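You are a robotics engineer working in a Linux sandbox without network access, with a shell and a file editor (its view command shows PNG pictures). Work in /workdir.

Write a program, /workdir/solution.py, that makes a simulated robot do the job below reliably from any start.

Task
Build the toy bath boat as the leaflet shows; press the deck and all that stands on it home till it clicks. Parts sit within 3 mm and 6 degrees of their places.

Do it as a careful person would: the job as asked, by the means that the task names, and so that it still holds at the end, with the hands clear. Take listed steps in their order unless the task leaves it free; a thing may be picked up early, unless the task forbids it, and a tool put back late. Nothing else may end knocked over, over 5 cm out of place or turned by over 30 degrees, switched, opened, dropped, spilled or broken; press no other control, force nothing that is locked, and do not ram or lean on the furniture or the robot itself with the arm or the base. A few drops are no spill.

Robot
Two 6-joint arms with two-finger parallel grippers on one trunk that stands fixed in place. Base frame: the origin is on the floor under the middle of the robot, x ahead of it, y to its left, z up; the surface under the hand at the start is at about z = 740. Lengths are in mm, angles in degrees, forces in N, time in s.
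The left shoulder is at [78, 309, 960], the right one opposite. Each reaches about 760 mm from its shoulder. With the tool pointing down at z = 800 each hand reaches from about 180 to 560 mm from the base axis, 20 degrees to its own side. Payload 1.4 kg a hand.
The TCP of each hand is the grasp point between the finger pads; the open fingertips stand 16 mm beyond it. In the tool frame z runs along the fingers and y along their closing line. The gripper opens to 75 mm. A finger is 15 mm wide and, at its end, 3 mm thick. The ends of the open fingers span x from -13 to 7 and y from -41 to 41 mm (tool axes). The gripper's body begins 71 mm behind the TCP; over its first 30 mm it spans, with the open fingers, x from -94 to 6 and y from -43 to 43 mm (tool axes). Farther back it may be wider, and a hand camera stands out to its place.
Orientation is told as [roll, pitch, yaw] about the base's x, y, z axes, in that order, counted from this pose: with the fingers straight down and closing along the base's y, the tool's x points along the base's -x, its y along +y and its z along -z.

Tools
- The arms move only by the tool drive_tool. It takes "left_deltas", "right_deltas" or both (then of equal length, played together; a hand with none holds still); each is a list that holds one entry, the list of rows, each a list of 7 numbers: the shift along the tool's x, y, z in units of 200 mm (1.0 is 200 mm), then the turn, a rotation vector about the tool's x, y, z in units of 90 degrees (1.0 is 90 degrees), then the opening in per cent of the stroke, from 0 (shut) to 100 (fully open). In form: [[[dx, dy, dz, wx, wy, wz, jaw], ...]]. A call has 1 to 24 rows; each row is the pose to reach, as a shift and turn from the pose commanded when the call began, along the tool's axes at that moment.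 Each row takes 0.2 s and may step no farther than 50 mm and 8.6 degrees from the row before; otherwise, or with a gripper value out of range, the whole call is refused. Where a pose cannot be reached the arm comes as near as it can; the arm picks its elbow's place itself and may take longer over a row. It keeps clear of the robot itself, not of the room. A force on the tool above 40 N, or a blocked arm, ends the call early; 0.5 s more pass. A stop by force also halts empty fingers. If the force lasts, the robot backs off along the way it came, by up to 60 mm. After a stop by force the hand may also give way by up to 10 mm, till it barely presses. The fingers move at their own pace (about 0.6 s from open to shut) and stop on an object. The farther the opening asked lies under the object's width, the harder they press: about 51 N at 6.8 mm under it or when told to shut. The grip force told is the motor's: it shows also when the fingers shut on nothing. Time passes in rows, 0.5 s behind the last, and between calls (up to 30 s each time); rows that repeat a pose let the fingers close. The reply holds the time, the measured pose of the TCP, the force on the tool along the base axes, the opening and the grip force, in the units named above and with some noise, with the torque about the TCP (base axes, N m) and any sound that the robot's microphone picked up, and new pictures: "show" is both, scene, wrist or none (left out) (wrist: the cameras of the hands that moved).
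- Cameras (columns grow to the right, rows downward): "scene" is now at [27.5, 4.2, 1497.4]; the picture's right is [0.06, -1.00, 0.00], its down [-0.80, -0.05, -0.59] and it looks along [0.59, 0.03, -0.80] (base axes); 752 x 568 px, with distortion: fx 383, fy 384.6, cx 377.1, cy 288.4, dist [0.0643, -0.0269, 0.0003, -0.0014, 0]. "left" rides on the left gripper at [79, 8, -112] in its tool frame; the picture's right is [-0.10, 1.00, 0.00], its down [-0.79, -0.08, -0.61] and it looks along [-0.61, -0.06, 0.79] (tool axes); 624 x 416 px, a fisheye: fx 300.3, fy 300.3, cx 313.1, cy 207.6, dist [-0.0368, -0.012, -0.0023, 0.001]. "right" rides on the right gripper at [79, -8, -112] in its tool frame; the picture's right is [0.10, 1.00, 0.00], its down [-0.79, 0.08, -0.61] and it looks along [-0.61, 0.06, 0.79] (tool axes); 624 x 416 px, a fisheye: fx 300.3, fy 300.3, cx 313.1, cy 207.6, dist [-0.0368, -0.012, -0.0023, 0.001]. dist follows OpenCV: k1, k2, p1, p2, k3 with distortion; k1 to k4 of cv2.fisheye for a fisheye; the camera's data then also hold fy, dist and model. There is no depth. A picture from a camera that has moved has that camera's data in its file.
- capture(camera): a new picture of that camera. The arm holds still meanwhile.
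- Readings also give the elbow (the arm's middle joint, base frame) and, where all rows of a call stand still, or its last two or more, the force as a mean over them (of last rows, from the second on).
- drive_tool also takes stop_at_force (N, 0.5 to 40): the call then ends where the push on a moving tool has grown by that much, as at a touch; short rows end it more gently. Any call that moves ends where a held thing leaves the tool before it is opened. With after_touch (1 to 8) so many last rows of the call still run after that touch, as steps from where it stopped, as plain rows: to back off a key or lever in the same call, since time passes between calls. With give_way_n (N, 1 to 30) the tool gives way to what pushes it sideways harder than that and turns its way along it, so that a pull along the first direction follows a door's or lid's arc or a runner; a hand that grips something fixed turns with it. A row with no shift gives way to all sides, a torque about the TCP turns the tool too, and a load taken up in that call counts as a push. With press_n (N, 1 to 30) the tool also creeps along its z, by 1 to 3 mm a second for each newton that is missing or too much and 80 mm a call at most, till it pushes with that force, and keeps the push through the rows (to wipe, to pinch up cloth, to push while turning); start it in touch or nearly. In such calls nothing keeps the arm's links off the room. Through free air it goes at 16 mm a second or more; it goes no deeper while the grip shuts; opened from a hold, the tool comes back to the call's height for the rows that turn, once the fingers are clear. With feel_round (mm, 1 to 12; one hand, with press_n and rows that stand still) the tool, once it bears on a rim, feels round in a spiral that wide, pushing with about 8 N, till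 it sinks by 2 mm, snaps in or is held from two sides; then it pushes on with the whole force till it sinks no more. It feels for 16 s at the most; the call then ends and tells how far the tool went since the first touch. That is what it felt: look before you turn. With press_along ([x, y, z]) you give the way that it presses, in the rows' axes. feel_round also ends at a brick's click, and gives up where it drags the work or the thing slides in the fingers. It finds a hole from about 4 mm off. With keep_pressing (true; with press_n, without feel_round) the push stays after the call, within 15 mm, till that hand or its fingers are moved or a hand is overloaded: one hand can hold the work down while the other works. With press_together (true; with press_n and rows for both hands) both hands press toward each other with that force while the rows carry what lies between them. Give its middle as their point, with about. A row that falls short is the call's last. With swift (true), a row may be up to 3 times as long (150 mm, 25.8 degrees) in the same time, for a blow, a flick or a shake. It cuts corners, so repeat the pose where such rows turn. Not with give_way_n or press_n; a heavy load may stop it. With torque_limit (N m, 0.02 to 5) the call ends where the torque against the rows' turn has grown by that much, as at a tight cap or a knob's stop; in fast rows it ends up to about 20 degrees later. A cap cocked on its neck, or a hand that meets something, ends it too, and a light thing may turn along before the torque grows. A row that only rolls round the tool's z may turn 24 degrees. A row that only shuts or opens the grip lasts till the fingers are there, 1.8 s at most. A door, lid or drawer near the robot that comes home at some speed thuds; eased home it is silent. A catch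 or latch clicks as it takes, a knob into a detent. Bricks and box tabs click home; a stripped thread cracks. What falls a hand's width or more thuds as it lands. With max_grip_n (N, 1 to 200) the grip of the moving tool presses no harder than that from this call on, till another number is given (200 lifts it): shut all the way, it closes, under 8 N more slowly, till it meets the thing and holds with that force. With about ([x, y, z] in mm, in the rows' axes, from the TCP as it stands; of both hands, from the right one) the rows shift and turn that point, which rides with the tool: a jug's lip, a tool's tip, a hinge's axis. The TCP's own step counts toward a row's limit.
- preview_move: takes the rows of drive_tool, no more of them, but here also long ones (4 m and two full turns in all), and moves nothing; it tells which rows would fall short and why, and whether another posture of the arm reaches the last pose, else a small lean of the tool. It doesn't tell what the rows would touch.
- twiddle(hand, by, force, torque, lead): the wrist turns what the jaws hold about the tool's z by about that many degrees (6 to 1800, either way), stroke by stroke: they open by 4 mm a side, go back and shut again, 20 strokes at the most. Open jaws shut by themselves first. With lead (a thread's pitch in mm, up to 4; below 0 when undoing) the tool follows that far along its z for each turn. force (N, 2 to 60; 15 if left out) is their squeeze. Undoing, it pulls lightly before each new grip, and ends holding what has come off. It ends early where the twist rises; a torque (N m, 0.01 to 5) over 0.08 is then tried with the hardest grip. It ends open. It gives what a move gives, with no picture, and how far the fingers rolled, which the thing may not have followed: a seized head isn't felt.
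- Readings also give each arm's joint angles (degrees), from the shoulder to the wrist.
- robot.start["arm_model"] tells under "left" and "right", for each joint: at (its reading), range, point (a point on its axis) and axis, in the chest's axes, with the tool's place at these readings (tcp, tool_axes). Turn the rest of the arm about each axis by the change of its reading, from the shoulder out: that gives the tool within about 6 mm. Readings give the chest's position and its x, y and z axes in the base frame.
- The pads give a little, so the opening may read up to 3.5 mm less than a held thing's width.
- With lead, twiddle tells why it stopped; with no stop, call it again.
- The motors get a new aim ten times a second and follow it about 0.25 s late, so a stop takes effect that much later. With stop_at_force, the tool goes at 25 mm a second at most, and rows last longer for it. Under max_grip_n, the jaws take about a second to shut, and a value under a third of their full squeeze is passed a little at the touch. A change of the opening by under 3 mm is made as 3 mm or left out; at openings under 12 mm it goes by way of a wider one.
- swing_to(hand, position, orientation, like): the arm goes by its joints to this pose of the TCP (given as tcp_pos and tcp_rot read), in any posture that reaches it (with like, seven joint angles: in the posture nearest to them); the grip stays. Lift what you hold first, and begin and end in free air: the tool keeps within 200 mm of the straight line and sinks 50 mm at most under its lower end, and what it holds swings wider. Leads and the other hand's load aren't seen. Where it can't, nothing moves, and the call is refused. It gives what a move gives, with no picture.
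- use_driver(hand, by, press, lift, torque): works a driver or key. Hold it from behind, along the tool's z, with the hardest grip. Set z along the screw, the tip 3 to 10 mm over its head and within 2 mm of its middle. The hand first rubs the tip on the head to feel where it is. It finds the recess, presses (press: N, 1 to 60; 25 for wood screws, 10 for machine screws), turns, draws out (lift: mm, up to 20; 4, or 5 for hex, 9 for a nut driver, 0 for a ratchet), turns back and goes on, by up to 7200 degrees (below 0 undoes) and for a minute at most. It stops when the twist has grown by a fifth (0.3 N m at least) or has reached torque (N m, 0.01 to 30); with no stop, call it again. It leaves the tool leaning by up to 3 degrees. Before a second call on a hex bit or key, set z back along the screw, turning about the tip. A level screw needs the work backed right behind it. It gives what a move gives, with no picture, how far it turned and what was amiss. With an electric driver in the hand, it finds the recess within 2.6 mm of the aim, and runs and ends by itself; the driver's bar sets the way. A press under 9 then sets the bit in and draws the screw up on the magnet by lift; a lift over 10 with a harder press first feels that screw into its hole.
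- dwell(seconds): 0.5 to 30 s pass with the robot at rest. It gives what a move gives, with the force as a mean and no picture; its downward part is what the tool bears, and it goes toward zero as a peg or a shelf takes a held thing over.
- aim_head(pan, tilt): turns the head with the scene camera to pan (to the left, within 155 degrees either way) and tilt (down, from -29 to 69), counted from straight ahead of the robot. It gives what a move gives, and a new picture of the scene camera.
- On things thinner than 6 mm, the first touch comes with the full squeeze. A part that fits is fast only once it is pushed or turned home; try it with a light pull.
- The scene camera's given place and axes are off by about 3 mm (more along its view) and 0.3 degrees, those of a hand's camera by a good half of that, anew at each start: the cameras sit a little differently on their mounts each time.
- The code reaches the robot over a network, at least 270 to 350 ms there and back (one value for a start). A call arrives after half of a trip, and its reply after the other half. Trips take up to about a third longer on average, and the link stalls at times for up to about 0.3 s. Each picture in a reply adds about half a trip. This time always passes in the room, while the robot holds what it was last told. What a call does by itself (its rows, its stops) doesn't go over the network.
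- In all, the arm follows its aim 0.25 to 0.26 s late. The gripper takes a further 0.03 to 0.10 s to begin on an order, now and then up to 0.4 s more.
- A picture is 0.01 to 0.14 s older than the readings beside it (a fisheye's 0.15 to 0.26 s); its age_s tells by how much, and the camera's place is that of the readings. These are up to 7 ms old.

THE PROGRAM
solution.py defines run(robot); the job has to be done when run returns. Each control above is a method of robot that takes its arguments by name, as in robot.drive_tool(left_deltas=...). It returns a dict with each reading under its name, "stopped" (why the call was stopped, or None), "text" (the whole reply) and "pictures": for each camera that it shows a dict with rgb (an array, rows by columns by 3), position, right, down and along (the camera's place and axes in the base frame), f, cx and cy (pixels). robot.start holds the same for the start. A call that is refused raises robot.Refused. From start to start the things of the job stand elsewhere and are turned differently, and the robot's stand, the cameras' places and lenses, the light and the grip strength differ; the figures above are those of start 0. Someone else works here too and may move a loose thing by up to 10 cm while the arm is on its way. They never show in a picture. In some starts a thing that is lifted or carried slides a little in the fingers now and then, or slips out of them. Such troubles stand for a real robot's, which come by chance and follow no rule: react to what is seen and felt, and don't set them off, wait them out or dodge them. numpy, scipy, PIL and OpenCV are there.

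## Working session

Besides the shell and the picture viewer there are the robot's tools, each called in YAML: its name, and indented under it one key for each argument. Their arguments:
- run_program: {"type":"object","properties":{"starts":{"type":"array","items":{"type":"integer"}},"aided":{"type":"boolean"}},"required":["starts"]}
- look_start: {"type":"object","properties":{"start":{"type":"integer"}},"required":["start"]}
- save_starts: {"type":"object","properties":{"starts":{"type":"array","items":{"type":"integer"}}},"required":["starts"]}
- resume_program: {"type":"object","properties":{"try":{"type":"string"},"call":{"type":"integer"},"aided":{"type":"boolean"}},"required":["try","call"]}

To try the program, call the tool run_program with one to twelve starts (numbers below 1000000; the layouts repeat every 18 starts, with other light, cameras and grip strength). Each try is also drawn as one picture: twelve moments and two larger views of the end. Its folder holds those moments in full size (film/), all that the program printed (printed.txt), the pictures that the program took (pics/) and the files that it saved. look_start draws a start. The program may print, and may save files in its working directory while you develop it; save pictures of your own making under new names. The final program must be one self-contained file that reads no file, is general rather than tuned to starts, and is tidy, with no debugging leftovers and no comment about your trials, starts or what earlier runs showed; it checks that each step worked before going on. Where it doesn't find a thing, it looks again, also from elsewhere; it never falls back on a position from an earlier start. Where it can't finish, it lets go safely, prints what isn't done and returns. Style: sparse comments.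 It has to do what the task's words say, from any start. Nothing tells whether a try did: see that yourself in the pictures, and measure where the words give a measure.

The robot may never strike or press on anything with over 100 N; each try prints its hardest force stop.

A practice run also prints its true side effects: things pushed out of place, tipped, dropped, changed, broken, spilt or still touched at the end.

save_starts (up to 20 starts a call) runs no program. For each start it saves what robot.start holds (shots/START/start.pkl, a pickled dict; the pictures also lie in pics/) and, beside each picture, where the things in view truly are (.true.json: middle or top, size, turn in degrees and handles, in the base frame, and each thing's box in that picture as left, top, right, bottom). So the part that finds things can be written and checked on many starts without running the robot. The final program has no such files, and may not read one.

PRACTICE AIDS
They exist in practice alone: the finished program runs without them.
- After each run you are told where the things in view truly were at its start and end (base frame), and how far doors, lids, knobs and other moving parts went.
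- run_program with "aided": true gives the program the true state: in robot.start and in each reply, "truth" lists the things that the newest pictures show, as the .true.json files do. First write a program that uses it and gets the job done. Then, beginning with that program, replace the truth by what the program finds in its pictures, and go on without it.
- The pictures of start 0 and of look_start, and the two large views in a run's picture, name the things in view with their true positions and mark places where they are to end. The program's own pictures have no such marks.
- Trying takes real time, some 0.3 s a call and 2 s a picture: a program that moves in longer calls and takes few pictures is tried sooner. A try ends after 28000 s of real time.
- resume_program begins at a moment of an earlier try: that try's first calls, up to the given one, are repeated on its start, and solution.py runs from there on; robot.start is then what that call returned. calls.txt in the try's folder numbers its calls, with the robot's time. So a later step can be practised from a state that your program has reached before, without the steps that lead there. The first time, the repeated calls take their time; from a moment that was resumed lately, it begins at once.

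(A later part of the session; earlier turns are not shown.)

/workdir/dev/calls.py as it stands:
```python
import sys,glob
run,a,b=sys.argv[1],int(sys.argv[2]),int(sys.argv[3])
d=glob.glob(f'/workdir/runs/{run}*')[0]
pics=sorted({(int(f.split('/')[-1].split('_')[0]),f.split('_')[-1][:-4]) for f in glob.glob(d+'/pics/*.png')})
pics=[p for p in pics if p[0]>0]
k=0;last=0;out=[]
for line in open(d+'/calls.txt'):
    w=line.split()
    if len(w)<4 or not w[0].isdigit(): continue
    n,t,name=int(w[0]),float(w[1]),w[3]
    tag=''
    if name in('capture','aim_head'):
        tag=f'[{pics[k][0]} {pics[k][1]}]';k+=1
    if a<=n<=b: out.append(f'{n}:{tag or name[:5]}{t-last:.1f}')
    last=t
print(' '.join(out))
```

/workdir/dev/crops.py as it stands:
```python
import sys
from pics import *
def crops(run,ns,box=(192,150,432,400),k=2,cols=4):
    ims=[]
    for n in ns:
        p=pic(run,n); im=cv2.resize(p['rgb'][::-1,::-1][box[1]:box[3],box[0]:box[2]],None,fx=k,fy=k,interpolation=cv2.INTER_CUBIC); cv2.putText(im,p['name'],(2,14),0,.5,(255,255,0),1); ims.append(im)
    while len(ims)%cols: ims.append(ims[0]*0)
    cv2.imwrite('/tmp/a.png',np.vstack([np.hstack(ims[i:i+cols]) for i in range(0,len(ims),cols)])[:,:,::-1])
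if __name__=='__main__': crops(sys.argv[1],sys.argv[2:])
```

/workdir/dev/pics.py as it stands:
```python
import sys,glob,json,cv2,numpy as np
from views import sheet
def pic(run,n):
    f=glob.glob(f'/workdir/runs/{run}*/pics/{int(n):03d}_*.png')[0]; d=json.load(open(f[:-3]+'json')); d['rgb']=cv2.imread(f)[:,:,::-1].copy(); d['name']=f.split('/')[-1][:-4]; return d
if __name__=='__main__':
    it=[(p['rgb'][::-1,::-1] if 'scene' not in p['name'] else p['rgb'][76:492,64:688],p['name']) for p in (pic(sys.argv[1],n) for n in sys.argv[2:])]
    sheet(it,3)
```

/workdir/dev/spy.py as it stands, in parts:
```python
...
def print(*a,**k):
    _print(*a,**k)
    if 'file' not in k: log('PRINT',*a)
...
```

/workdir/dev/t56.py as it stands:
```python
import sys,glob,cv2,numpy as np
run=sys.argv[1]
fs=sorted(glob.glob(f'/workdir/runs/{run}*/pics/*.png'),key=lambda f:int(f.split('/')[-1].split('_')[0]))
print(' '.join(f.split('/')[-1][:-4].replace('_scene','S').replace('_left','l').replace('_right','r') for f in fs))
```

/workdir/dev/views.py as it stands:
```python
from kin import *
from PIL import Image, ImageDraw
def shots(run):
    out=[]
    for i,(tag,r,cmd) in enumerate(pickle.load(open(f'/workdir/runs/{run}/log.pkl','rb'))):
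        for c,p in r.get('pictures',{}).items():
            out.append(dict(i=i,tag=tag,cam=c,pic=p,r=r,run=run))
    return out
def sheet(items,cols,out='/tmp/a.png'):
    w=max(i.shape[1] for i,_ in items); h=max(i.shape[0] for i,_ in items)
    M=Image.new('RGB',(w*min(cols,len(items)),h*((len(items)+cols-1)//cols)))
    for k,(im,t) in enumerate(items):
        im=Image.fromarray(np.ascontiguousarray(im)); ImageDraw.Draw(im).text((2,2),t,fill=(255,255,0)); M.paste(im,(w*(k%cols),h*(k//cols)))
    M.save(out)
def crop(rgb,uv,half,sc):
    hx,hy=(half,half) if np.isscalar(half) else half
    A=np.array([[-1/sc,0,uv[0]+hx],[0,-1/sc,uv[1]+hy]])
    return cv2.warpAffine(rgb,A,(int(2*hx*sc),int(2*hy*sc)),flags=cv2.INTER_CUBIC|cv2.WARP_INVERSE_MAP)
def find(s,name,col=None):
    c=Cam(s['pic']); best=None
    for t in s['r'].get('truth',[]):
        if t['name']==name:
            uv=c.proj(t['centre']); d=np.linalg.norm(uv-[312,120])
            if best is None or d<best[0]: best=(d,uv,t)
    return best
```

run_program:
  starts: [90000,90001,90008,90009,90010,90011,90015,90017,90003,90012,90002,90007]

```text
start 90000: the program ran to its end; ended at 1938 s after 1157 calls; force stops 0; side effects: none; picture: runs/035_start90000/film.png
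truly, at the start (base frame, mm): red boat hull middle [695.0, -118.0, 760.0], turned -90.0 degrees; steel ballast block middle [665.0, 218.0, 749.0], turned 8.0 degrees; green paddle axle middle [433.0, 284.0, 765.0], turned -171.0 degrees; orange life ring middle [523.0, 191.0, 744.0], turned 127.0 degrees; orange life ring middle [510.0, 319.0, 744.0], turned 38.0 degrees; beige boat deck middle [407.0, 94.0, 757.0], turned -5.0 degrees; black bollard middle [393.0, 183.0, 748.0], turned 130.0 degrees; black bollard middle [462.0, 194.0, 748.0], turned 57.0 degrees; white cabin middle [578.0, -5.0, 758.0], turned -112.0 degrees; blue wheelhouse middle [379.0, -94.0, 753.0], turned 20.0 degrees; red roof middle [459.0, -115.0, 749.0], turned -25.0 degrees; green beacon middle [479.0, -236.0, 749.0], turned -42.0 degrees; white mast middle [587.0, -119.0, 795.0], turned -118.0 degrees; blue pennant middle [725.0, -271.0, 744.0], turned -158.0 degrees; yellow smokestack middle [369.0, -301.0, 749.0], turned 113.0 degrees; yellow smokestack middle [569.0, -411.0, 749.0], turned 60.0 degrees
truly, at the end (base frame, mm): red boat hull middle [330.0, -4.0, 760.0], turned 177.0 degrees; green paddle axle middle [345.0, -5.0, 769.0], turned 177.0 degrees; orange life ring middle [409.0, -8.0, 800.0], turned -18.0 degrees; beige boat deck middle [330.0, -4.0, 790.0], turned 177.0 degrees; black bollard middle [288.0, -18.0, 794.0], turned -117.0 degrees; black bollard middle [290.0, 14.0, 794.0], turned 155.0 degrees; white cabin middle [348.0, -5.0, 804.0], turned 177.0 degrees; blue wheelhouse middle [324.0, -4.0, 830.0], turned 178.0 degrees; red roof middle [324.0, -4.0, 850.0], turned -2.0 degrees; green beacon middle [324.0, -4.0, 860.0], turned 43.0 degrees; white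 mast middle [259.0, 0.0, 831.0], turned -1.0 degrees; blue pennant middle [273.0, -1.0, 877.0], turned 177.0 degrees; yellow smokestack middle [376.0, -6.0, 834.0], turned -176.0 degrees; yellow smokestack middle [352.0, -5.0, 834.0], turned 173.0 degrees
Setback: the ballast is not where it seemed
The boat is built.

start 90001: the program ran to its end; ended at 2349 s after 1386 calls; force stops 0; side effects: none; picture: runs/035_start90001/film.png
truly, at the start (base frame, mm): red boat hull middle [486.0, -91.0, 760.0], turned 161.0 degrees; steel ballast block middle [687.0, 366.0, 749.0], turned 53.0 degrees; green paddle axle middle [660.0, 251.0, 765.0], turned 125.0 degrees; orange life ring middle [469.0, 201.0, 744.0], turned -143.0 degrees; orange life ring middle [629.0, -4.0, 744.0], turned 171.0 degrees; beige boat deck middle [716.0, 26.0, 757.0], turned 103.0 degrees; black bollard middle [461.0, 269.0, 748.0], turned 23.0 degrees; black bollard middle [570.0, 92.0, 748.0], turned -86.0 degrees; white cabin middle [699.0, -150.0, 758.0], turned 160.0 degrees; blue wheelhouse middle [416.0, -308.0, 753.0], turned -113.0 degrees; red roof middle [485.0, -331.0, 749.0], turned -110.0 degrees; green beacon middle [429.0, -391.0, 749.0], turned 4.0 degrees; white mast middle [634.0, -293.0, 795.0], turned -71.0 degrees; blue pennant middle [367.0, -397.0, 744.0], turned 69.0 degrees; yellow smokestack middle [547.0, 37.0, 749.0], turned -41.0 degrees; yellow smokestack middle [552.0, -356.0, 749.0], turned 71.0 degrees
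truly, at the end (base frame, mm): red boat hull middle [324.0, 1.0, 760.0], turned 179.0 degrees; green paddle axle middle [339.0, 0.0, 769.0], turned -1.0 degrees; orange life ring middle [403.0, 0.0, 800.0], turned -29.0 degrees; beige boat deck middle [324.0, 1.0, 790.0], turned 180.0 degrees; black bollard middle [283.0, 17.0, 794.0], turned 122.0 degrees; black bollard middle [283.0, -15.0, 794.0], turned -60.0 degrees; white cabin middle [342.0, 1.0, 804.0], turned 179.0 degrees; blue wheelhouse middle [318.0, 1.0, 830.0], turned 179.0 degrees; red roof middle [318.0, 1.0, 850.0], turned 179.0 degrees; green beacon middle [318.0, 1.0, 860.0], turned 114.0 degrees; white mast middle [253.0, 2.0, 831.0], turned -77.0 degrees; blue pennant middle [266.0, 2.0, 877.0], turned 180.0 degrees; yellow smokestack middle [370.0, 1.0, 834.0], turned 127.0 degrees; yellow smokestack middle [346.0, 1.0, 834.0], turned 32.0 degrees
Setback: the right arm stopped: stopped in row 5 (right hand): the held thing left the tool; the commanded pose is now the measured one
Setback: the hull is not where it was
Setback: the cabin is not where it was
The boat is built.

start 90008: the program ran to its end; ended at 1807 s after 1101 calls; force stops 0; side effects: none; picture: runs/035_start90008/film.png
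truly, at the start (base frame, mm): red boat hull middle [500.0, 33.0, 760.0], turned -84.0 degrees; steel ballast block middle [410.0, 165.0, 749.0], turned 172.0 degrees; green paddle axle middle [658.0, 335.0, 765.0], turned 50.0 degrees; orange life ring middle [435.0, 266.0, 744.0], turned -90.0 degrees; orange life ring middle [360.0, 347.0, 744.0], turned -139.0 degrees; beige boat deck middle [597.0, 132.0, 757.0], turned -91.0 degrees; black bollard middle [560.0, 398.0, 748.0], turned -120.0 degrees; black bollard middle [477.0, 324.0, 748.0], turned -108.0 degrees; white cabin middle [376.0, 13.0, 758.0], turned 159.0 degrees; blue wheelhouse middle [444.0, -163.0, 753.0], turned 89.0 degrees; red roof middle [419.0, -93.0, 749.0], turned -16.0 degrees; green beacon middle [660.0, 55.0, 749.0], turned -35.0 degrees; white mast middle [657.0, -84.0, 795.0], turned -123.0 degrees; blue pennant middle [288.0, -213.0, 744.0], turned 6.0 degrees; yellow smokestack middle [471.0, -263.0, 749.0], turned 126.0 degrees; yellow smokestack middle [493.0, -349.0, 749.0], turned 148.0 degrees
truly, at the end (base frame, mm): red boat hull middle [332.0, -9.0, 760.0], turned -180.0 degrees; green paddle axle middle [347.0, -9.0, 769.0], turned 0.0 degrees; orange life ring middle [412.0, -9.0, 800.0], turned -37.0 degrees; beige boat deck middle [332.0, -9.0, 790.0], turned 180.0 degrees; black bollard middle [291.0, 7.0, 794.0], turned -29.0 degrees; black bollard middle [291.0, -25.0, 794.0], turned -12.0 degrees; white cabin middle [350.0, -9.0, 804.0], turned 180.0 degrees; blue wheelhouse middle [326.0, -9.0, 830.0], turned -180.0 degrees; red roof middle [326.0, -9.0, 850.0], turned 0.0 degrees; green beacon middle [326.0, -9.0, 860.0], turned -3.0 degrees; white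 mast middle [261.0, -9.0, 831.0], turned -124.0 degrees; blue pennant middle [275.0, -9.0, 877.0], turned 180.0 degrees; yellow smokestack middle [378.0, -9.0, 834.0], turned 143.0 degrees; yellow smokestack middle [354.0, -9.0, 834.0], turned -174.0 degrees
The boat is built.

start 90009: the program ran to its end; ended at 1899 s after 1158 calls; force stops 0; side effects: none; picture: runs/035_start90009/film.png
truly, at the start (base frame, mm): red boat hull middle [622.0, 48.0, 760.0], turned 83.0 degrees; steel ballast block middle [542.0, 261.0, 749.0], turned -41.0 degrees; green paddle axle middle [438.0, 240.0, 765.0], turned -123.0 degrees; orange life ring middle [483.0, 378.0, 744.0], turned -89.0 degrees; orange life ring middle [242.0, 147.0, 744.0], turned 144.0 degrees; beige boat deck middle [508.0, 30.0, 757.0], turned -81.0 degrees; black bollard middle [351.0, 145.0, 748.0], turned -78.0 degrees; black bollard middle [255.0, 292.0, 748.0], turned -147.0 degrees; white cabin middle [257.0, 0.0, 758.0], turned 157.0 degrees; blue wheelhouse middle [378.0, 42.0, 753.0], turned 47.0 degrees; red roof middle [237.0, -107.0, 749.0], turned -107.0 degrees; green beacon middle [731.0, -286.0, 749.0], turned 74.0 degrees; white mast middle [506.0, -168.0, 795.0], turned -73.0 degrees; blue pennant middle [418.0, -303.0, 744.0], turned 58.0 degrees; yellow smokestack middle [348.0, -65.0, 749.0], turned 160.0 degrees; yellow smokestack middle [406.0, -10.0, 749.0], turned 11.0 degrees
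truly, at the end (base frame, mm): red boat hull middle [337.0, 1.0, 760.0], turned -180.0 degrees; green paddle axle middle [351.0, 0.0, 769.0], turned 180.0 degrees; orange life ring middle [416.0, 1.0, 800.0], turned 41.0 degrees; beige boat deck middle [337.0, 1.0, 790.0], turned -180.0 degrees; black bollard middle [295.0, -15.0, 794.0], turned 37.0 degrees; black bollard middle [295.0, 17.0, 794.0], turned 162.0 degrees; white cabin middle [354.0, 1.0, 804.0], turned -180.0 degrees; blue wheelhouse middle [330.0, 1.0, 830.0], turned -180.0 degrees; red roof middle [330.0, 1.0, 850.0], turned -180.0 degrees; green beacon middle [330.0, 1.0, 860.0], turned -92.0 degrees; white mast middle [265.0, 1.0, 831.0], turned 179.0 degrees; blue pennant middle [279.0, 1.0, 877.0], turned -179.0 degrees; yellow smokestack middle [358.0, 1.0, 834.0], turned -162.0 degrees; yellow smokestack middle [382.0, 1.0, 834.0], turned -162.0 degrees
The boat is built.

start 90010: the program ran to its end; ended at 1838 s after 1069 calls; force stops 0; side effects: none; picture: runs/035_start90010/film.png
truly, at the start (base frame, mm): red boat hull middle [299.0, -169.0, 760.0], turned 133.0 degrees; steel ballast block middle [289.0, 103.0, 749.0], turned 87.0 degrees; green paddle axle middle [627.0, 194.0, 765.0], turned 102.0 degrees; orange life ring middle [448.0, 169.0, 744.0], turned 176.0 degrees; orange life ring middle [481.0, 75.0, 744.0], turned 150.0 degrees; beige boat deck middle [560.0, -74.0, 757.0], turned -31.0 degrees; black bollard middle [564.0, 65.0, 748.0], turned 135.0 degrees; black bollard middle [328.0, 174.0, 748.0], turned -80.0 degrees; white cabin middle [264.0, -480.0, 758.0], turned 162.0 degrees; blue wheelhouse middle [514.0, -219.0,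 753.0], turned -176.0 degrees; red roof middle [334.0, -405.0, 749.0], turned 124.0 degrees; green beacon middle [368.0, -293.0, 749.0], turned -82.0 degrees; white mast middle [417.0, -367.0, 795.0], turned -58.0 degrees; blue pennant middle [555.0, -298.0, 744.0], turned -7.0 degrees; yellow smokestack middle [494.0, -280.0, 749.0], turned -94.0 degrees; yellow smokestack middle [443.0, -239.0, 749.0], turned 54.0 degrees
truly, at the end (base frame, mm): red boat hull middle [330.0, 4.0, 760.0], turned 180.0 degrees; green paddle axle middle [345.0, 4.0, 769.0], turned 0.0 degrees; orange life ring middle [410.0, 3.0, 800.0], turned -30.0 degrees; beige boat deck middle [330.0, 4.0, 790.0], turned 180.0 degrees; black bollard middle [289.0, 20.0, 794.0], turned -77.0 degrees; black bollard middle [289.0, -12.0, 794.0], turned -4.0 degrees; white cabin middle [348.0, 4.0, 804.0], turned -180.0 degrees; blue wheelhouse middle [324.0, 3.0, 830.0], turned -180.0 degrees; red roof middle [324.0, 3.0, 850.0], turned -180.0 degrees; green beacon middle [324.0, 3.0, 860.0], turned -61.0 degrees; white mast middle [259.0, 4.0, 831.0], turned -1.0 degrees; blue pennant middle [273.0, 4.0, 877.0], turned -180.0 degrees; yellow smokestack middle [352.0, 4.0, 834.0], turned -172.0 degrees; yellow smokestack middle [376.0, 4.0, 834.0], turned 175.0 degrees; peg board middle [435.0, -401.0, 750.0], turned -57.0 degrees
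The boat is built.

start 90011: the program ran to its end; ended at 2031 s after 1248 calls; force stops 0; side effects: none; picture: runs/035_start90011/film.png
truly, at the start (base frame, mm): red boat hull middle [463.0, 33.0, 760.0], turned -93.0 degrees; steel ballast block middle [360.0, 85.0, 749.0], turned 120.0 degrees; green paddle axle middle [673.0, 21.0, 765.0], turned -130.0 degrees; orange life ring middle [334.0, 306.0, 744.0], turned 9.0 degrees; orange life ring middle [556.0, 299.0, 744.0], turned 119.0 degrees; beige boat deck middle [554.0, 82.0, 757.0], turned -86.0 degrees; black bollard middle [411.0, 237.0, 748.0], turned -168.0 degrees; black bollard middle [310.0, 93.0, 748.0], turned 116.0 degrees; white cabin middle [309.0, -63.0, 758.0], turned -46.0 degrees; blue wheelhouse middle [465.0, 217.0, 753.0], turned 149.0 degrees; red roof middle [410.0, -138.0, 749.0], turned 161.0 degrees; green beacon middle [367.0, -316.0, 749.0], turned -77.0 degrees; white mast middle [604.0, -132.0, 795.0], turned -70.0 degrees; blue pennant middle [509.0, -227.0, 744.0], turned 30.0 degrees; yellow smokestack middle [335.0, -266.0, 749.0], turned 109.0 degrees; yellow smokestack middle [466.0, -148.0, 749.0], turned 112.0 degrees
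truly, at the end (base frame, mm): red boat hull middle [325.0, 8.0, 760.0], turned -180.0 degrees; green paddle axle middle [340.0, 8.0, 769.0], turned -179.0 degrees; orange life ring middle [404.0, 9.0, 800.0], turned 64.0 degrees; beige boat deck middle [325.0, 8.0, 790.0], turned -180.0 degrees; black bollard middle [283.0, 24.0, 794.0], turned -65.0 degrees; black bollard middle [284.0, -8.0, 794.0], turned -111.0 degrees; white cabin middle [343.0, 9.0, 804.0], turned -180.0 degrees; blue wheelhouse middle [319.0, 8.0, 830.0], turned -179.0 degrees; red roof middle [319.0, 8.0, 850.0], turned -180.0 degrees; green beacon middle [319.0, 8.0, 860.0], turned -7.0 degrees; white mast middle [254.0, 8.0, 831.0], turned -5.0 degrees; blue pennant middle [267.0, 8.0, 877.0], turned -179.0 degrees; yellow smokestack middle [347.0, 9.0, 834.0], turned -171.0 degrees; yellow smokestack middle [371.0, 9.0, 834.0], turned 176.0 degrees
The boat is built.

start 90015: the program ran to its end; ended at 2486 s after 1419 calls; force stops 0; side effects: none; picture: runs/035_start90015/film.png
truly, at the start (base frame, mm): red boat hull middle [469.0, 124.0, 760.0], turned 93.0 degrees; steel ballast block middle [716.0, 209.0, 749.0], turned 105.0 degrees; green paddle axle middle [680.0, 477.0, 765.0], turned 81.0 degrees; orange life ring middle [571.0, 238.0, 744.0], turned 25.0 degrees; orange life ring middle [284.0, 322.0, 744.0], turned -19.0 degrees; beige boat deck middle [612.0, 17.0, 757.0], turned 98.0 degrees; black bollard middle [547.0, 368.0, 748.0], turned 135.0 degrees; black bollard middle [542.0, 287.0, 748.0], turned -159.0 degrees; white cabin middle [526.0, -333.0, 758.0], turned -129.0 degrees; blue wheelhouse middle [697.0, -19.0, 753.0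], turned 40.0 degrees; red roof middle [767.0, -115.0, 749.0], turned 68.0 degrees; green beacon middle [404.0, -25.0, 749.0], turned 35.0 degrees; white mast middle [593.0, -160.0, 795.0], turned -93.0 degrees; blue pennant middle [332.0, -236.0, 744.0], turned -65.0 degrees; yellow smokestack middle [671.0, -256.0, 749.0], turned -78.0 degrees; yellow smokestack middle [347.0, 31.0, 749.0], turned -167.0 degrees
truly, at the end (base frame, mm): red boat hull middle [323.0, -1.0, 760.0], turned 179.0 degrees; green paddle axle middle [338.0, -2.0, 769.0], turned -1.0 degrees; orange life ring middle [402.0, -3.0, 800.0], turned -27.0 degrees; beige boat deck middle [323.0, -1.0, 790.0], turned 179.0 degrees; black bollard middle [282.0, 16.0, 794.0], turned -129.0 degrees; black bollard middle [281.0, -16.0, 794.0], turned 100.0 degrees; white cabin middle [340.0, -1.0, 804.0], turned 179.0 degrees; blue wheelhouse middle [316.0, -1.0, 830.0], turned 178.0 degrees; red roof middle [316.0, -1.0, 850.0], turned 178.0 degrees; green beacon middle [316.0, -1.0, 860.0], turned 113.0 degrees; white mast middle [251.0, 1.0, 831.0], turned -77.0 degrees; blue pennant middle [265.0, 0.0, 877.0], turned 179.0 degrees; yellow smokestack middle [344.0, -1.0, 834.0], turned 147.0 degrees; yellow smokestack middle [368.0, -2.0, 834.0], turned 46.0 degrees
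The boat is built.

start 90017: the program ran to its end; ended at 2073 s after 1260 calls; force stops 0; side effects: none; picture: runs/035_start90017/film.png
truly, at the start (base frame, mm): red boat hull middle [392.0, 263.0, 760.0], turned 36.0 degrees; steel ballast block middle [234.0, 662.0, 749.0], turned 60.0 degrees; green paddle axle middle [269.0, 506.0, 765.0], turned 161.0 degrees; orange life ring middle [641.0, 387.0, 744.0], turned 15.0 degrees; orange life ring middle [351.0, 612.0, 744.0], turned 144.0 degrees; beige boat deck middle [542.0, 290.0, 757.0], turned -93.0 degrees; black bollard middle [632.0, 432.0, 748.0], turned -166.0 degrees; black bollard middle [496.0, 544.0, 748.0], turned 27.0 degrees; white cabin middle [270.0, -125.0, 758.0], turned 164.0 degrees; blue wheelhouse middle [436.0, 15.0, 753.0], turned 66.0 degrees; red roof middle [371.0, 132.0, 749.0], turned -52.0 degrees; green beacon middle [681.0, -76.0, 749.0], turned -95.0 degrees; white mast middle [623.0, 90.0, 795.0], turned -112.0 degrees; blue pennant middle [607.0, 272.0, 744.0], turned 91.0 degrees; yellow smokestack middle [489.0, -107.0, 749.0], turned -85.0 degrees; yellow smokestack middle [252.0, 8.0, 749.0], turned -178.0 degrees
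truly, at the end (base frame, mm): red boat hull middle [330.0, 1.0, 760.0], turned 180.0 degrees; green paddle axle middle [345.0, -1.0, 769.0], turned 0.0 degrees; orange life ring middle [409.0, 1.0, 800.0], turned -125.0 degrees; beige boat deck middle [330.0, 1.0, 790.0], turned 180.0 degrees; black bollard middle [289.0, -15.0, 794.0], turned -37.0 degrees; black bollard middle [289.0, 17.0, 794.0], turned 97.0 degrees; white cabin middle [348.0, 1.0, 804.0], turned 180.0 degrees; blue wheelhouse middle [324.0, 1.0, 830.0], turned 180.0 degrees; red roof middle [324.0, 1.0, 850.0], turned 179.0 degrees; green beacon middle [324.0, 1.0, 860.0], turned 35.0 degrees; white mast middle [259.0, 1.0, 831.0], turned -75.0 degrees; blue pennant middle [273.0, 1.0, 877.0], turned 180.0 degrees; yellow smokestack middle [376.0, 1.0, 834.0], turned 143.0 degrees; yellow smokestack middle [352.0, 1.0, 834.0], turned -174.0 degrees
Setback: the left arm stopped: stopped in row 16 (left hand): the held thing left the tool; the commanded pose is now the measured one
The boat is built.

start 90003: the program ran to its end; ended at 1956 s after 1121 calls; force stops 11, the hardest at 53 N; side effects: boat beacon is still touched; picture: runs/035_start90003/film.png
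truly, at the start (base frame, mm): red boat hull middle [353.0, 207.0, 760.0], turned -160.0 degrees; steel ballast block middle [507.0, 556.0, 749.0], turned 69.0 degrees; green paddle axle middle [508.0, 414.0, 765.0], turned -129.0 degrees; orange life ring middle [680.0, 62.0, 744.0], turned 81.0 degrees; orange life ring middle [425.0, 493.0, 744.0], turned 93.0 degrees; beige boat deck middle [515.0, 73.0, 757.0], turned -96.0 degrees; black bollard middle [566.0, 228.0, 748.0], turned 45.0 degrees; black bollard middle [439.0, 308.0, 748.0], turned 149.0 degrees; white cabin middle [405.0, -8.0, 758.0], turned -80.0 degrees; blue wheelhouse middle [503.0, -111.0, 753.0], turned 85.0 degrees; red roof middle [624.0, 195.0, 749.0], turned 91.0 degrees; green beacon middle [581.0, -264.0, 749.0], turned -166.0 degrees; white mast middle [608.0, -76.0, 795.0], turned -81.0 degrees; blue pennant middle [470.0, -245.0, 744.0], turned -74.0 degrees; yellow smokestack middle [758.0, 71.0, 749.0], turned 42.0 degrees; yellow smokestack middle [425.0, -124.0, 749.0], turned 16.0 degrees
truly, at the end (base frame, mm): red boat hull middle [335.0, -121.0, 760.0], turned 169.0 degrees; green paddle axle middle [349.0, -125.0, 769.0], turned 169.0 degrees; orange life ring middle [413.0, -136.0, 791.0], turned -105.0 degrees; orange life ring middle [413.0, -136.0, 800.0], turned -165.0 degrees; beige boat deck middle [335.0, -121.0, 790.0], turned 169.0 degrees; black bollard middle [297.0, -97.0, 794.0], turned -62.0 degrees; black bollard middle [291.0, -129.0, 794.0], turned -129.0 degrees; white cabin middle [329.0, -168.0, 803.0], turned -174.0 degrees; blue wheelhouse middle [304.0, -173.0, 827.0], turned -175.0 degrees; red roof middle [303.0, -175.0, 847.0], turned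 5.0 degrees; green beacon middle [303.0, -176.0, 859.0], turned 100.0 degrees; white mast middle [608.0, -76.0, 795.0], turned -81.0 degrees; blue pennant middle [470.0, -245.0, 744.0], turned -74.0 degrees; yellow smokestack middle [332.0, -171.0, 833.0], turned -17.0 degrees; yellow smokestack middle [356.0, -169.0, 834.0], turned -157.0 degrees; peg board middle [614.0, -116.0, 750.0], turned -81.0 degrees
Setback: the hull is not where it was
Setback: the right arm stopped: stopped in row 11 (right hand): the force on the tool passed its limit at 43 N (the readings are from after the stop); the commanded pose is now the measured one
Setback: the right arm stopped: stopped in row 5 (right hand): the force on the tool passed its limit at 45 N (the readings are from after the stop); the commanded pose is now the measured one
Setback: the right arm stopped: stopped in row 5 (right hand): the force on the tool passed its limit at 47 N (the readings are from after the stop); the commanded pose is now the measured one
Setback: the right arm stopped: stopped in row 6 (right hand): the force on the tool passed its limit at 47 N (the readings are from after the stop); the commanded pose is now the measured one
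Setback: the right arm stopped: stopped in row 6 (right hand): the force on the tool passed its limit at 45 N (the readings are from after the stop); the commanded pose is now the measured one
Setback: the right arm stopped: stopped in row 6 (right hand): the force on the tool passed its limit at 44 N (the readings are from after the stop); the commanded pose is now the measured one
Setback: the right arm stopped: stopped in row 6 (right hand): the force on the tool passed its limit at 46 N (the readings are from after the stop); the commanded pose is now the measured one
Setback: the right arm stopped: stopped in row 6 (right hand): the force on the tool passed its limit at 48 N (the readings are from after the stop); the commanded pose is now the measured one
Setback: the right arm stopped: stopped in row 6 (right hand): the force on the tool passed its limit at 52 N (the readings are from after the stop); the commanded pose is now the measured one
Setback: the right arm stopped: stopped in row 6 (right hand): the force on the tool passed its limit at 53 N (the readings are from after the stop); the commanded pose is now the measured one
Setback: the right arm stopped: stopped in row 6 (right hand): the force on the tool passed its limit at 50 N (the readings are from after the stop); the commanded pose is now the measured one
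Not fitted: beacon, mast, pennant

start 90012: the program ran to its end; ended at 2121 s after 1233 calls; force stops 0; side effects: none; picture: runs/035_start90012/film.png
truly, at the start (base frame, mm): red boat hull middle [406.0, 270.0, 760.0], turned 40.0 degrees; steel ballast block middle [478.0, 575.0, 749.0], turned -33.0 degrees; green paddle axle middle [632.0, 677.0, 765.0], turned 149.0 degrees; orange life ring middle [613.0, 423.0, 744.0], turned 101.0 degrees; orange life ring middle [623.0, 486.0, 744.0], turned 107.0 degrees; beige boat deck middle [603.0, 274.0, 757.0], turned 85.0 degrees; black bollard middle [415.0, 463.0, 748.0], turned 17.0 degrees; black bollard middle [487.0, 409.0, 748.0], turned 124.0 degrees; white cabin middle [708.0, 213.0, 758.0], turned -95.0 degrees; blue wheelhouse middle [535.0, -159.0, 753.0], turned 33.0 degrees; red roof middle [505.0, 19.0, 749.0], turned -14.0 degrees; green beacon middle [524.0, 85.0, 749.0], turned 100.0 degrees; white mast middle [678.0, 56.0, 795.0], turned -99.0 degrees; blue pennant middle [476.0, -157.0, 744.0], turned 117.0 degrees; yellow smokestack middle [564.0, 121.0, 749.0], turned -4.0 degrees; yellow smokestack middle [328.0, 106.0, 749.0], turned -144.0 degrees
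truly, at the end (base frame, mm): red boat hull middle [333.0, -4.0, 760.0], turned -180.0 degrees; green paddle axle middle [349.0, -4.0, 769.0], turned 0.0 degrees; orange life ring middle [414.0, -4.0, 800.0], turned -115.0 degrees; beige boat deck middle [333.0, -4.0, 790.0], turned -180.0 degrees; black bollard middle [292.0, 11.0, 794.0], turned 81.0 degrees; black bollard middle [292.0, -21.0, 794.0], turned -155.0 degrees; white cabin middle [351.0, -4.0, 804.0], turned -180.0 degrees; blue wheelhouse middle [327.0, -4.0, 830.0], turned -180.0 degrees; red roof middle [327.0, -4.0, 850.0], turned 1.0 degrees; green beacon middle [327.0, -4.0, 860.0], turned -136.0 degrees; white mast middle [262.0, -5.0, 831.0], turned -46.0 degrees; blue pennant middle [276.0, -5.0, 877.0], turned -179.0 degrees; yellow smokestack middle [355.0, -4.0, 834.0], turned 151.0 degrees; yellow smokestack middle [379.0, -4.0, 834.0], turned -167.0 degrees
The boat is built.

start 90002: the program ran to its end; ended at 1865 s after 1119 calls; force stops 0; side effects: none; picture: runs/035_start90002/film.png
truly, at the start (base frame, mm): red boat hull middle [363.0, 205.0, 760.0], turned -178.0 degrees; steel ballast block middle [477.0, 332.0, 749.0], turned 56.0 degrees; green paddle axle middle [455.0, 533.0, 765.0], turned -8.0 degrees; orange life ring middle [651.0, 315.0, 744.0], turned -92.0 degrees; orange life ring middle [449.0, 625.0, 744.0], turned 142.0 degrees; beige boat deck middle [569.0, 248.0, 757.0], turned -91.0 degrees; black bollard middle [502.0, 393.0, 748.0], turned -59.0 degrees; black bollard middle [421.0, 310.0, 748.0], turned 154.0 degrees; white cabin middle [440.0, 107.0, 758.0], turned 12.0 degrees; blue wheelhouse middle [720.0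, 255.0, 753.0], turned 35.0 degrees; red roof middle [643.0, 223.0, 749.0], turned -20.0 degrees; green beacon middle [358.0, -56.0, 749.0], turned -49.0 degrees; white mast middle [546.0, 5.0, 795.0], turned -103.0 degrees; blue pennant middle [631.0, -41.0, 744.0], turned -145.0 degrees; yellow smokestack middle [335.0, 124.0, 749.0], turned -103.0 degrees; yellow smokestack middle [447.0, -35.0, 749.0], turned 158.0 degrees
truly, at the end (base frame, mm): red boat hull middle [334.0, -5.0, 760.0], turned 178.0 degrees; green paddle axle middle [349.0, -6.0, 769.0], turned 178.0 degrees; orange life ring middle [413.0, -8.0, 800.0], turned -111.0 degrees; beige boat deck middle [334.0, -5.0, 790.0], turned 178.0 degrees; black bollard middle [293.0, 12.0, 794.0], turned -163.0 degrees; black bollard middle [292.0, -20.0, 794.0], turned -123.0 degrees; white cabin middle [352.0, -6.0, 804.0], turned 178.0 degrees; blue wheelhouse middle [328.0, -5.0, 830.0], turned 178.0 degrees; red roof middle [328.0, -5.0, 850.0], turned -2.0 degrees; green beacon middle [328.0, -5.0, 860.0], turned -135.0 degrees; white mast middle [263.0, -3.0, 831.0], turned -69.0 degrees; blue pennant middle [277.0, -3.0, 877.0], turned 178.0 degrees; yellow smokestack middle [380.0, -7.0, 834.0], turned 36.0 degrees; yellow smokestack middle [356.0, -6.0, 834.0], turned -176.0 degrees
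The boat is built.

start 90007: the program ran to its end; ended at 1803 s after 1151 calls; force stops 0; side effects: none; picture: runs/035_start90007/film.png
truly, at the start (base frame, mm): red boat hull middle [520.0, -193.0, 760.0], turned -1.0 degrees; steel ballast block middle [296.0, 35.0, 749.0], turned -89.0 degrees; green paddle axle middle [289.0, 329.0, 765.0], turned -7.0 degrees; orange life ring middle [598.0, 59.0, 744.0], turned -140.0 degrees; orange life ring middle [400.0, -24.0, 744.0], turned -145.0 degrees; beige boat deck middle [566.0, -51.0, 757.0], turned -161.0 degrees; black bollard middle [402.0, 85.0, 748.0], turned 17.0 degrees; black bollard middle [534.0, 76.0, 748.0], turned 84.0 degrees; white cabin middle [331.0, -243.0, 758.0], turned -32.0 degrees; blue wheelhouse middle [330.0, -43.0, 753.0], turned 87.0 degrees; red roof middle [316.0, -408.0, 749.0], turned -117.0 degrees; green beacon middle [440.0, -528.0, 749.0], turned -44.0 degrees; white mast middle [594.0, -312.0, 795.0], turned -93.0 degrees; blue pennant middle [526.0, -370.0, 744.0], turned 173.0 degrees; yellow smokestack middle [350.0, -484.0, 749.0], turned -55.0 degrees; yellow smokestack middle [437.0, -279.0, 749.0], turned 99.0 degrees
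truly, at the end (base frame, mm): red boat hull middle [327.0, -11.0, 760.0], turned 177.0 degrees; green paddle axle middle [342.0, -11.0, 769.0], turned 178.0 degrees; orange life ring middle [407.0, -15.0, 800.0], turned 31.0 degrees; beige boat deck middle [327.0, -11.0, 790.0], turned 177.0 degrees; black bollard middle [285.0, -25.0, 794.0], turned 131.0 degrees; black bollard middle [287.0, 7.0, 794.0], turned -149.0 degrees; white cabin middle [345.0, -12.0, 804.0], turned 177.0 degrees; blue wheelhouse middle [321.0, -11.0, 830.0], turned 177.0 degrees; red roof middle [321.0, -11.0, 850.0], turned 177.0 degrees; green beacon middle [321.0, -11.0, 860.0], turned -112.0 degrees; white mast middle [256.0, -8.0, 831.0], turned 147.0 degrees; blue pennant middle [270.0, -8.0, 877.0], turned 178.0 degrees; yellow smokestack middle [349.0, -12.0, 834.0], turned 157.0 degrees; yellow smokestack middle [373.0, -13.0, 834.0], turned -177.0 degrees
The boat is built.
```

```bash
cd /workdir; python dev/t56.py 035_start90003 | tr ' ' '\n' | tail -42 | paste -sd' '; python dev/calls.py 035_start90003 1000 1121
```

```text
889l 893l 899l 922l 925S 927r 931l 935l 942l 947l 957l 959l 961l 965l 971l 976l 982l 1002l 1008l 1026l 1030S 1032l 1034l 1038l 1044l 1047l 1058l 1060l 1062l 1066l 1073l 1077l 1081l 1100l 1103S 1105r 1107r 1110r 1116r 1121r 1125r 1143r
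1000:drive1.0 1001:drive1.1 1002:drive1.0 1003:drive1.7 1004:drive1.8 1005:[1058 left]0.3 1006:drive4.0 1007:[1060 left]0.3 1008:drive4.0 1009:[1062 left]0.4 1010:drive1.4 1011:drive1.1 1012:drive1.0 1013:[1066 left]0.3 1014:drive1.7 1015:drive1.1 1016:drive1.0 1017:drive1.1 1018:drive1.7 1019:drive1.4 1020:[1073 left]0.4 1021:drive2.0 1022:drive4.6 1023:drive1.1 1024:[1077 left]0.3 1025:drive1.6 1026:drive1.7 1027:drive1.0 1028:[1081 left]0.3 1029:drive1.7 1030:drive1.0 1031:drive1.0 1032:drive1.1 1033:drive1.1 1034:drive1.0 1035:drive1.0 1036:drive1.1 1037:drive1.0 1038:drive1.1 1039:drive1.2 1040:drive1.8 1041:drive1.6 1042:drive1.7 1043:drive3.1 1044:drive2.0 1045:drive1.9 1046:[1100 left]0.3 1047:drive6.3 1048:drive2.1 1049:[1103 scene]0.3 1050:drive5.4 1051:[1105 right]0.3 1052:drive5.0 1053:[1107 right]0.3 1054:drive1.7 1055:drive1.0 1056:[1110 right]0.4 1057:drive1.9 1058:drive1.0 1059:drive1.1 1060:drive1.6 1061:drive1.5 1062:[1116 right]0.3 1063:drive2.3 1064:drive5.7 1065:drive1.2 1066:drive1.0 1067:[1121 right]0.4 1068:drive1.6 1069:drive1.5 1070:drive1.0 1071:[1125 right]0.3 1072:drive1.6 1073:drive1.1 1074:drive1.0 1075:drive1.0 1076:drive1.0 1077:drive1.1 1078:drive1.0 1079:drive1.1 1080:drive1.0 1081:drive1.1 1082:drive1.0 1083:drive1.0 1084:drive1.5 1085:drive1.6 1086:drive2.1 1087:drive1.8 1088:drive1.0 1089:[1143 right]0.3 1090:drive2.3 1091:drive3.4 1092:drive1.7 1093:swing1.0 1094:drive1.9 1095:drive1.7 1096:swing1.1 1097:drive2.0 1098:drive1.6 1099:swing1.1 1100:drive2.1 1101:drive1.6 1102:swing1.0 1103:drive2.3 1104:drive1.7 1105:swing1.0 1106:drive2.3 1107:drive1.7 1108:swing1.1 1109:drive2.2 1110:drive1.6 1111:swing1.1 1112:drive2.1 1113:drive1.6 1114:swing1.1 1115:drive2.1 1116:drive1.7 1117:swing1.0 1118:drive2.1 1119:drive1.7 1120:swing1.0 1121:drive2.2
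```

View /workdir/runs/035_start90003/film.png

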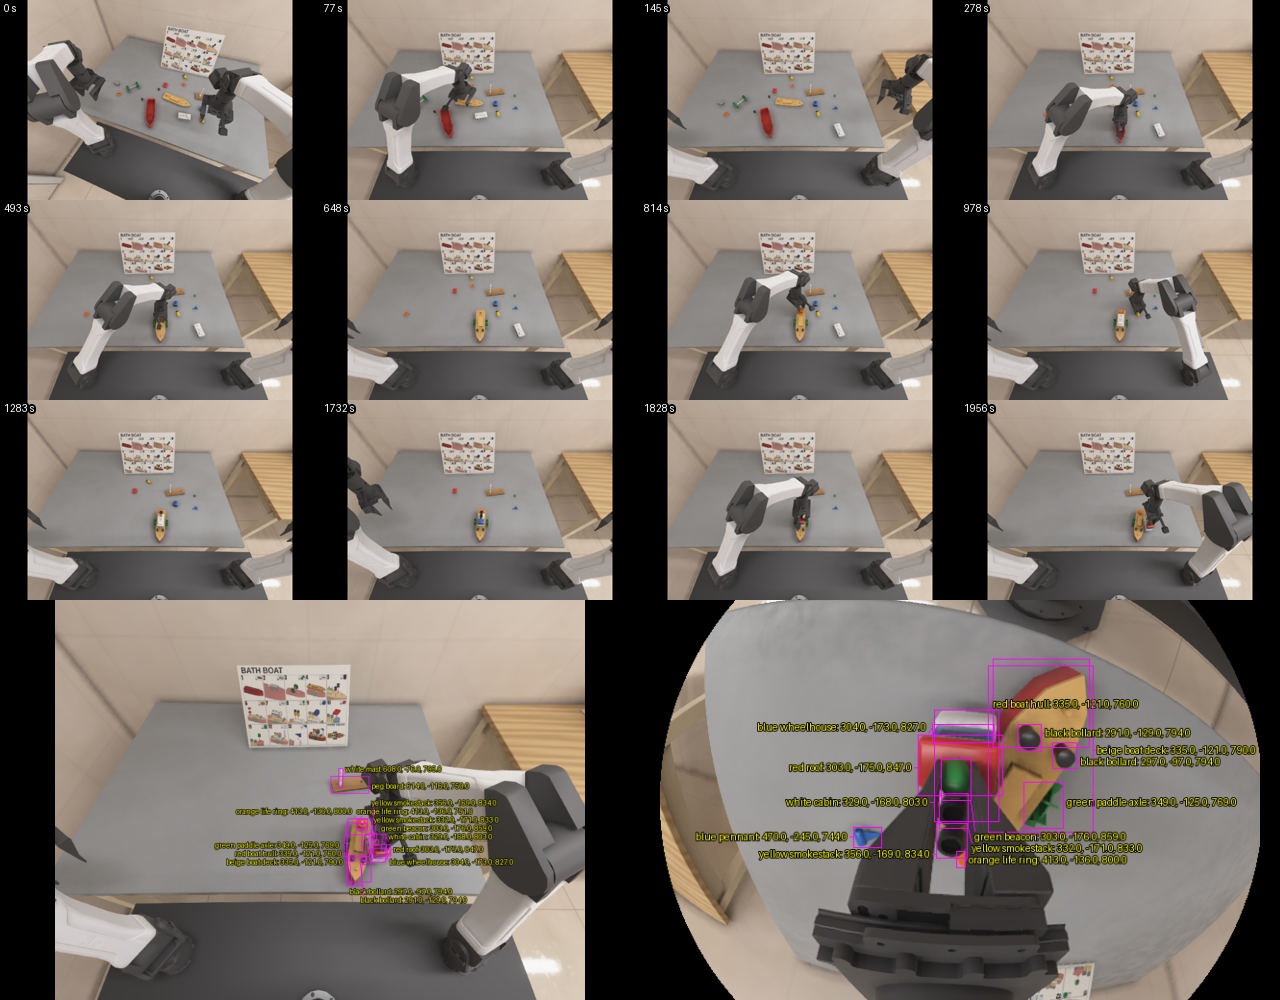

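```bash
cd /workdir/dev; python crops.py 035_start90003 1081 1100 1110 1116 1121 1125 1143 1143; python - <<'E'
from pics import *
for n in (1081,1100,1116,1121,1125,1143):
    p=pic('035_start90003',n); print(n,np.round(p['position'],1),np.round(p['along'],3))
E
grep -n "snap\|heard" ../runs/0{31,32}_*/log.txt | sed 's/.*heard/heard/' | sort | uniq -c | sort -rn | head -20; sed -n 1,200p spy.py | head -120
```

```text
1081 [252.5   5.6 983.5] [ 0.6  -0.08 -0.8 ]
1100 [ 254.5    3.9 1005. ] [ 0.59 -0.06 -0.81]
1116 [ 600.1 -344.2  866.5] [-0.17  0.61 -0.78]
1121 [ 249.9   -8.6 1014.8] [ 0.59  0.03 -0.8 ]
1125 [249.3  -8.3 999.6] [ 0.6   0.04 -0.8 ]
1143 [ 251.3   -8.7 1010.7] [ 0.58  0.02 -0.81]
      7 heard: snap']
      5 heard: snap', 'stops so far: 1']
      1 heard: snap', 'stops so far: 2, the hardest at 43 N']
# development harness
import pickle,os,time
np.set_printoptions(precision=1,suppress=True,linewidth=190)
NAMES={'red boat hull':'hull','beige boat deck':'deck','white cabin':'cabin','blue wheelhouse':'wheelhouse','red roof':'roof','black bollard':'bollard','yellow smokestack':'stack','white mast':'mast','blue pennant':'pennant','orange life ring':'ring','green beacon':'beacon','steel ballast block':'ballast','green paddle axle':'axle'}
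LOG=None
def log(*a):
    global LOG
    if LOG is None: LOG=open('log.txt','w')
    print(*a,file=LOG,flush=True)
_print=print
def print(*a,**k):
    _print(*a,**k)
    if 'file' not in k: log('PRINT',*a)
class Spy:
    def __init__(s,robot): s.r=robot; s.start=robot.start; s.Refused=robot.Refused; s.n=0; s.truth=[]; s.pic=None; s.t=0; s.npic=0
    def __getattr__(s,k):
        def f(**kw):
            r=getattr(s.r,k)(**kw); s.n+=1; s.t=r.get('time_s',s.t)
            if r.get('pictures'): s.pic=list(r['pictures'].values())[0]; s.truth=r.get('truth',[]); s.npic=s.n; spy_moved(s)
            ex=[l for l in r.get('text','').split('\n') if l and not l.startswith(('stops so far','time_s','left_','right_','chest','head','left joints','right joints')) and k=='drive_tool']
            if ex or r.get('stopped'): log(f'   !! call {s.n}',r.get('stopped'),ex)
            return r
        return f
SEENAT={}; TOUCHED=set()
def spy_moved(s):
    for k in {NAMES.get(t['name'],t['name']) for t in s.truth}:
        C=[np.array(t['centre'],float) for t in s.truth if NAMES.get(t['name'],t['name'])==k]; L=SEENAT.setdefault(k,[]); n=2 if k in('bollard','ring','stack') else 1
        new=[c for c in C if all(np.linalg.norm(c-p)>8 for p in L)]
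        for c in new:
            if len(L)>=n and k not in TOUCHED: log(f'MOVED {k} call {s.n} to {c} from {min(L,key=lambda p:np.linalg.norm(c-p))}')
        if len(C)==n: L[:]=C
        else:
            L[:]=[next((c for c in C if np.linalg.norm(c-p)<=8),p) for p in L]+new
def spy_overlay(view,rgb,outlines,sc=2):
    im=cv2.resize(rgb,None,fx=sc,fy=sc,interpolation=cv2.INTER_CUBIC)
    for o in outlines:
        for p,w,er,tr in zip((view.project(o.place())+.5)*sc-.5,o.weight,o.errors(),o.trust):
            cv2.circle(im,tuple(np.round(p*16).astype(int)),13,(0,255,0) if w>0.3*tr and abs(er)<0.8 else (255,255,0) if w>0.3*tr else (255,0,255),-1,cv2.LINE_AA,4)
    return im[::-1,::-1] if view.lens.fisheye else im
def spy_wrap(cls,name,after=None,before=None):
    f=getattr(cls,name)
    def g(self,*a,**k):
        if before: before(self,*a,**k)
        r=f(self,*a,**k)
        if after: after(self,r,*a,**k)
        return r
    setattr(cls,name,g)
def spy_true(s,p):
    t=[t for t in s.truth if NAMES.get(t['name'])==p.kind]
    if not t: return ''
    t=min(t,key=lambda t:np.linalg.norm(t['centre']-p.middle)); return f" true-est {t['centre']-p.middle} tilt {t['tilt']} yaw {t['yaw']}/{heading(p.T[:3,0]):.0f}"
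def spy_match(rig,r,view,parts=None):
    s=rig.robot
    if parts and parts[0].state in('held','fitted'): return
    os.makedirs('ov',exist_ok=True); known=rig.known
    cv2.imwrite(f'ov/{s.npic:04d}.jpg',spy_overlay(view,s.pic['rgb'],[Outline(view,p,known).match(2) for p in known if p.support is not None])[:,:,::-1],[1,85])
    if parts: log(f'  found {s.npic}',parts[0].kind,parts[0].middle,f'up {parts[0].T[2,:3]} support',parts[0].support and round(parts[0].support,2),spy_true(s,parts[0])); return
    txt=''
    for p in known:
        if p.state=='held': txt=f' held {gap(p.frame.T,inv(p.grasp.T))*[1,1,1,57,57,57]} sd{np.sqrt(np.diag(p.frame.cov()))*[1,1,1,57,57,57]}'+spy_true(s,p)
    log(f'  look {s.npic} {"hand" if view.lens.fisheye else "scene"}',' '.join(f'{p.kind[:4]}{"*" if p.state=="held" else ""}={p.support:.1f}' for p in known if p.support is not None and (p.support<.5 or p.state=='held' or p.kind=='hull')),txt)
spy_wrap(Rig,'match',spy_match)
spy_wrap(Rig,'settle',lambda rig,r,*a,**k:log(f'  settle {rig.robot.n} miss {r:.1f}'))
SPY={}
def spy_state(arm):
    p=arm.load; name=SPY.get('name')
    return f"F{arm.force} lead{gap(arm.aim,arm.reading)[:3]} "+(f"at{gap(inv(SPY['job'].seat(name))@p.T@inv(SPY['alike']),np.eye(4))*[1,1,1,57,57,57]}" if name and p else '')
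spy_wrap(Rig,'lower',lambda rig,r,arm,T:log(f'  lower {rig.robot.n} left {arm.hand.T[2,3]-T[2,3]:.1f}',spy_state(arm)))
spy_wrap(Rig,'press',lambda rig,r,arm,f:log(f'  press {rig.robot.n} {f}',spy_state(arm)))
def spy_pick(job,part,move):
    SPY['name']=None; T=part.T@move.grasp.T; TOUCHED.clear(); TOUCHED.update([part.kind]+(['bollard','ring','stack'] if 0 else []))
    log(f'PICK {part.kind} call {job.rig.robot.n} t={job.rig.robot.t} {move.arm.name} at{part.middle} z-axis{T[:3,2]} q{move.arm.joints(T).round()} hold{move.grasp.hold.middle} pad{move.grasp.pad} open {move.opening} -> {move.goal[:3,3]} up{move.goal[2,:3]} q{move.arm.joints(move.goal@move.grasp.T).round()}')
spy_wrap(Job,'pick',lambda job,r,part,move:log(f'  width {move.arm.width}'),spy_pick)
def spy_drag(job,part,arm,T,stroke): log(f'DRAG {part.kind} call {job.rig.robot.n} {arm.name} at{part.middle} tool{T[:3,3]} z-axis{T[:3,2]} q{arm.joints(T).round()} stroke{stroke}')
spy_wrap(Job,'drag',None,spy_drag)
def spy_fit(job,name,part,move): SPY.update(job=job,name=name,alike=inv(job.seat(name))@move.goal); log('FIT',name)
def spy_fitted(job,r,name,part,move): SPY['name']=None; log(f"DONE {name} support {part.support}",spy_true(job.rig.robot,part),'hull',spy_true(job.rig.robot,job.rig.hull))
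spy_wrap(Job,'fit',spy_fitted,spy_fit)
spy_wrap(Scout,'inspect',None,lambda sc,part:log(f'INSPECT {part.kind} call {sc.rig.robot.n} {part.middle}'))
def truth_pose(t):
    n=NAMES[t['name']]; shape=SHAPES[n]
    R=rot('z',t['yaw']) if t['tilt']==0 else rot('z',t['yaw']+180)@rot('y',-90) if n!='pennant' else rot('z',t['yaw'])@rot('x',90)@rot('z',8.6)
    T=resting(shape,R,np.array(t['centre']))
    if n=='mast': T[2,3]+=10
    return T
_run=run
def run(robot):
    t=time.process_time(); _run(Spy(robot)); log('cpu',time.process_time()-t)
spy_wrap(Finder,'misfits',lambda f,r,rivals:f.view.lens.fisheye and log('  rivals',f.kind,[f'{s.score:.2f}/{m/r.min():.2f}/{apart(f.kind,s.T,rivals[0].T):.0f}' for s,m in zip(rivals,r)]))
def spy_frames(rig): return [rig.head,rig.head.parent]+[f for a in rig.arms for f in (a.hand,a.mount)]+[p.frame for p in rig.parts]
def spy_save(job,name):
    rig=job.rig; F=spy_frames(rig); os.makedirs('state',exist_ok=True); log('STEP',name,'call',rig.robot.n,'t',rig.robot.t)
    d=dict(x=rig.belief.x,P=rig.belief.P,frames=[(f.base,f.gain,F.index(f.parent) if f.parent else None) for f in F],site=job.site,
      parts=[(p.state,p.fallen,p.origin) for p in rig.parts],fitted={k:rig.parts.index(p) for k,p in job.fitted.items()},
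      arms=[{k:getattr(a,k) for k in ('q','reading','aim','width','force','jaw','squeeze','parked','adrift')} for a in rig.arms],name=name)
    pickle.dump(d,open(f'state/{rig.robot.n}.pkl','wb'))
def spy_load(job,f):
    d=pickle.load(open(f,'rb')); rig=job.rig; F=spy_frames(rig); rig.belief.x,rig.belief.P,job.site=d['x'],d['P'],d['site']
    for fr,(b,g,p) in zip(F,d['frames']): fr.base,fr.gain,fr.parent=b,g,None if p is None else F[p]
    for p,s in zip(rig.parts,d['parts']): p.state,p.fallen,p.origin=s
    job.fitted={k:rig.parts[i] for k,i in d['fitted'].items()}
    for a,s in zip(rig.arms,d['arms']): a.__dict__.update(s)
    return d['name']
spy_wrap(Job,'add',None,spy_save)
```

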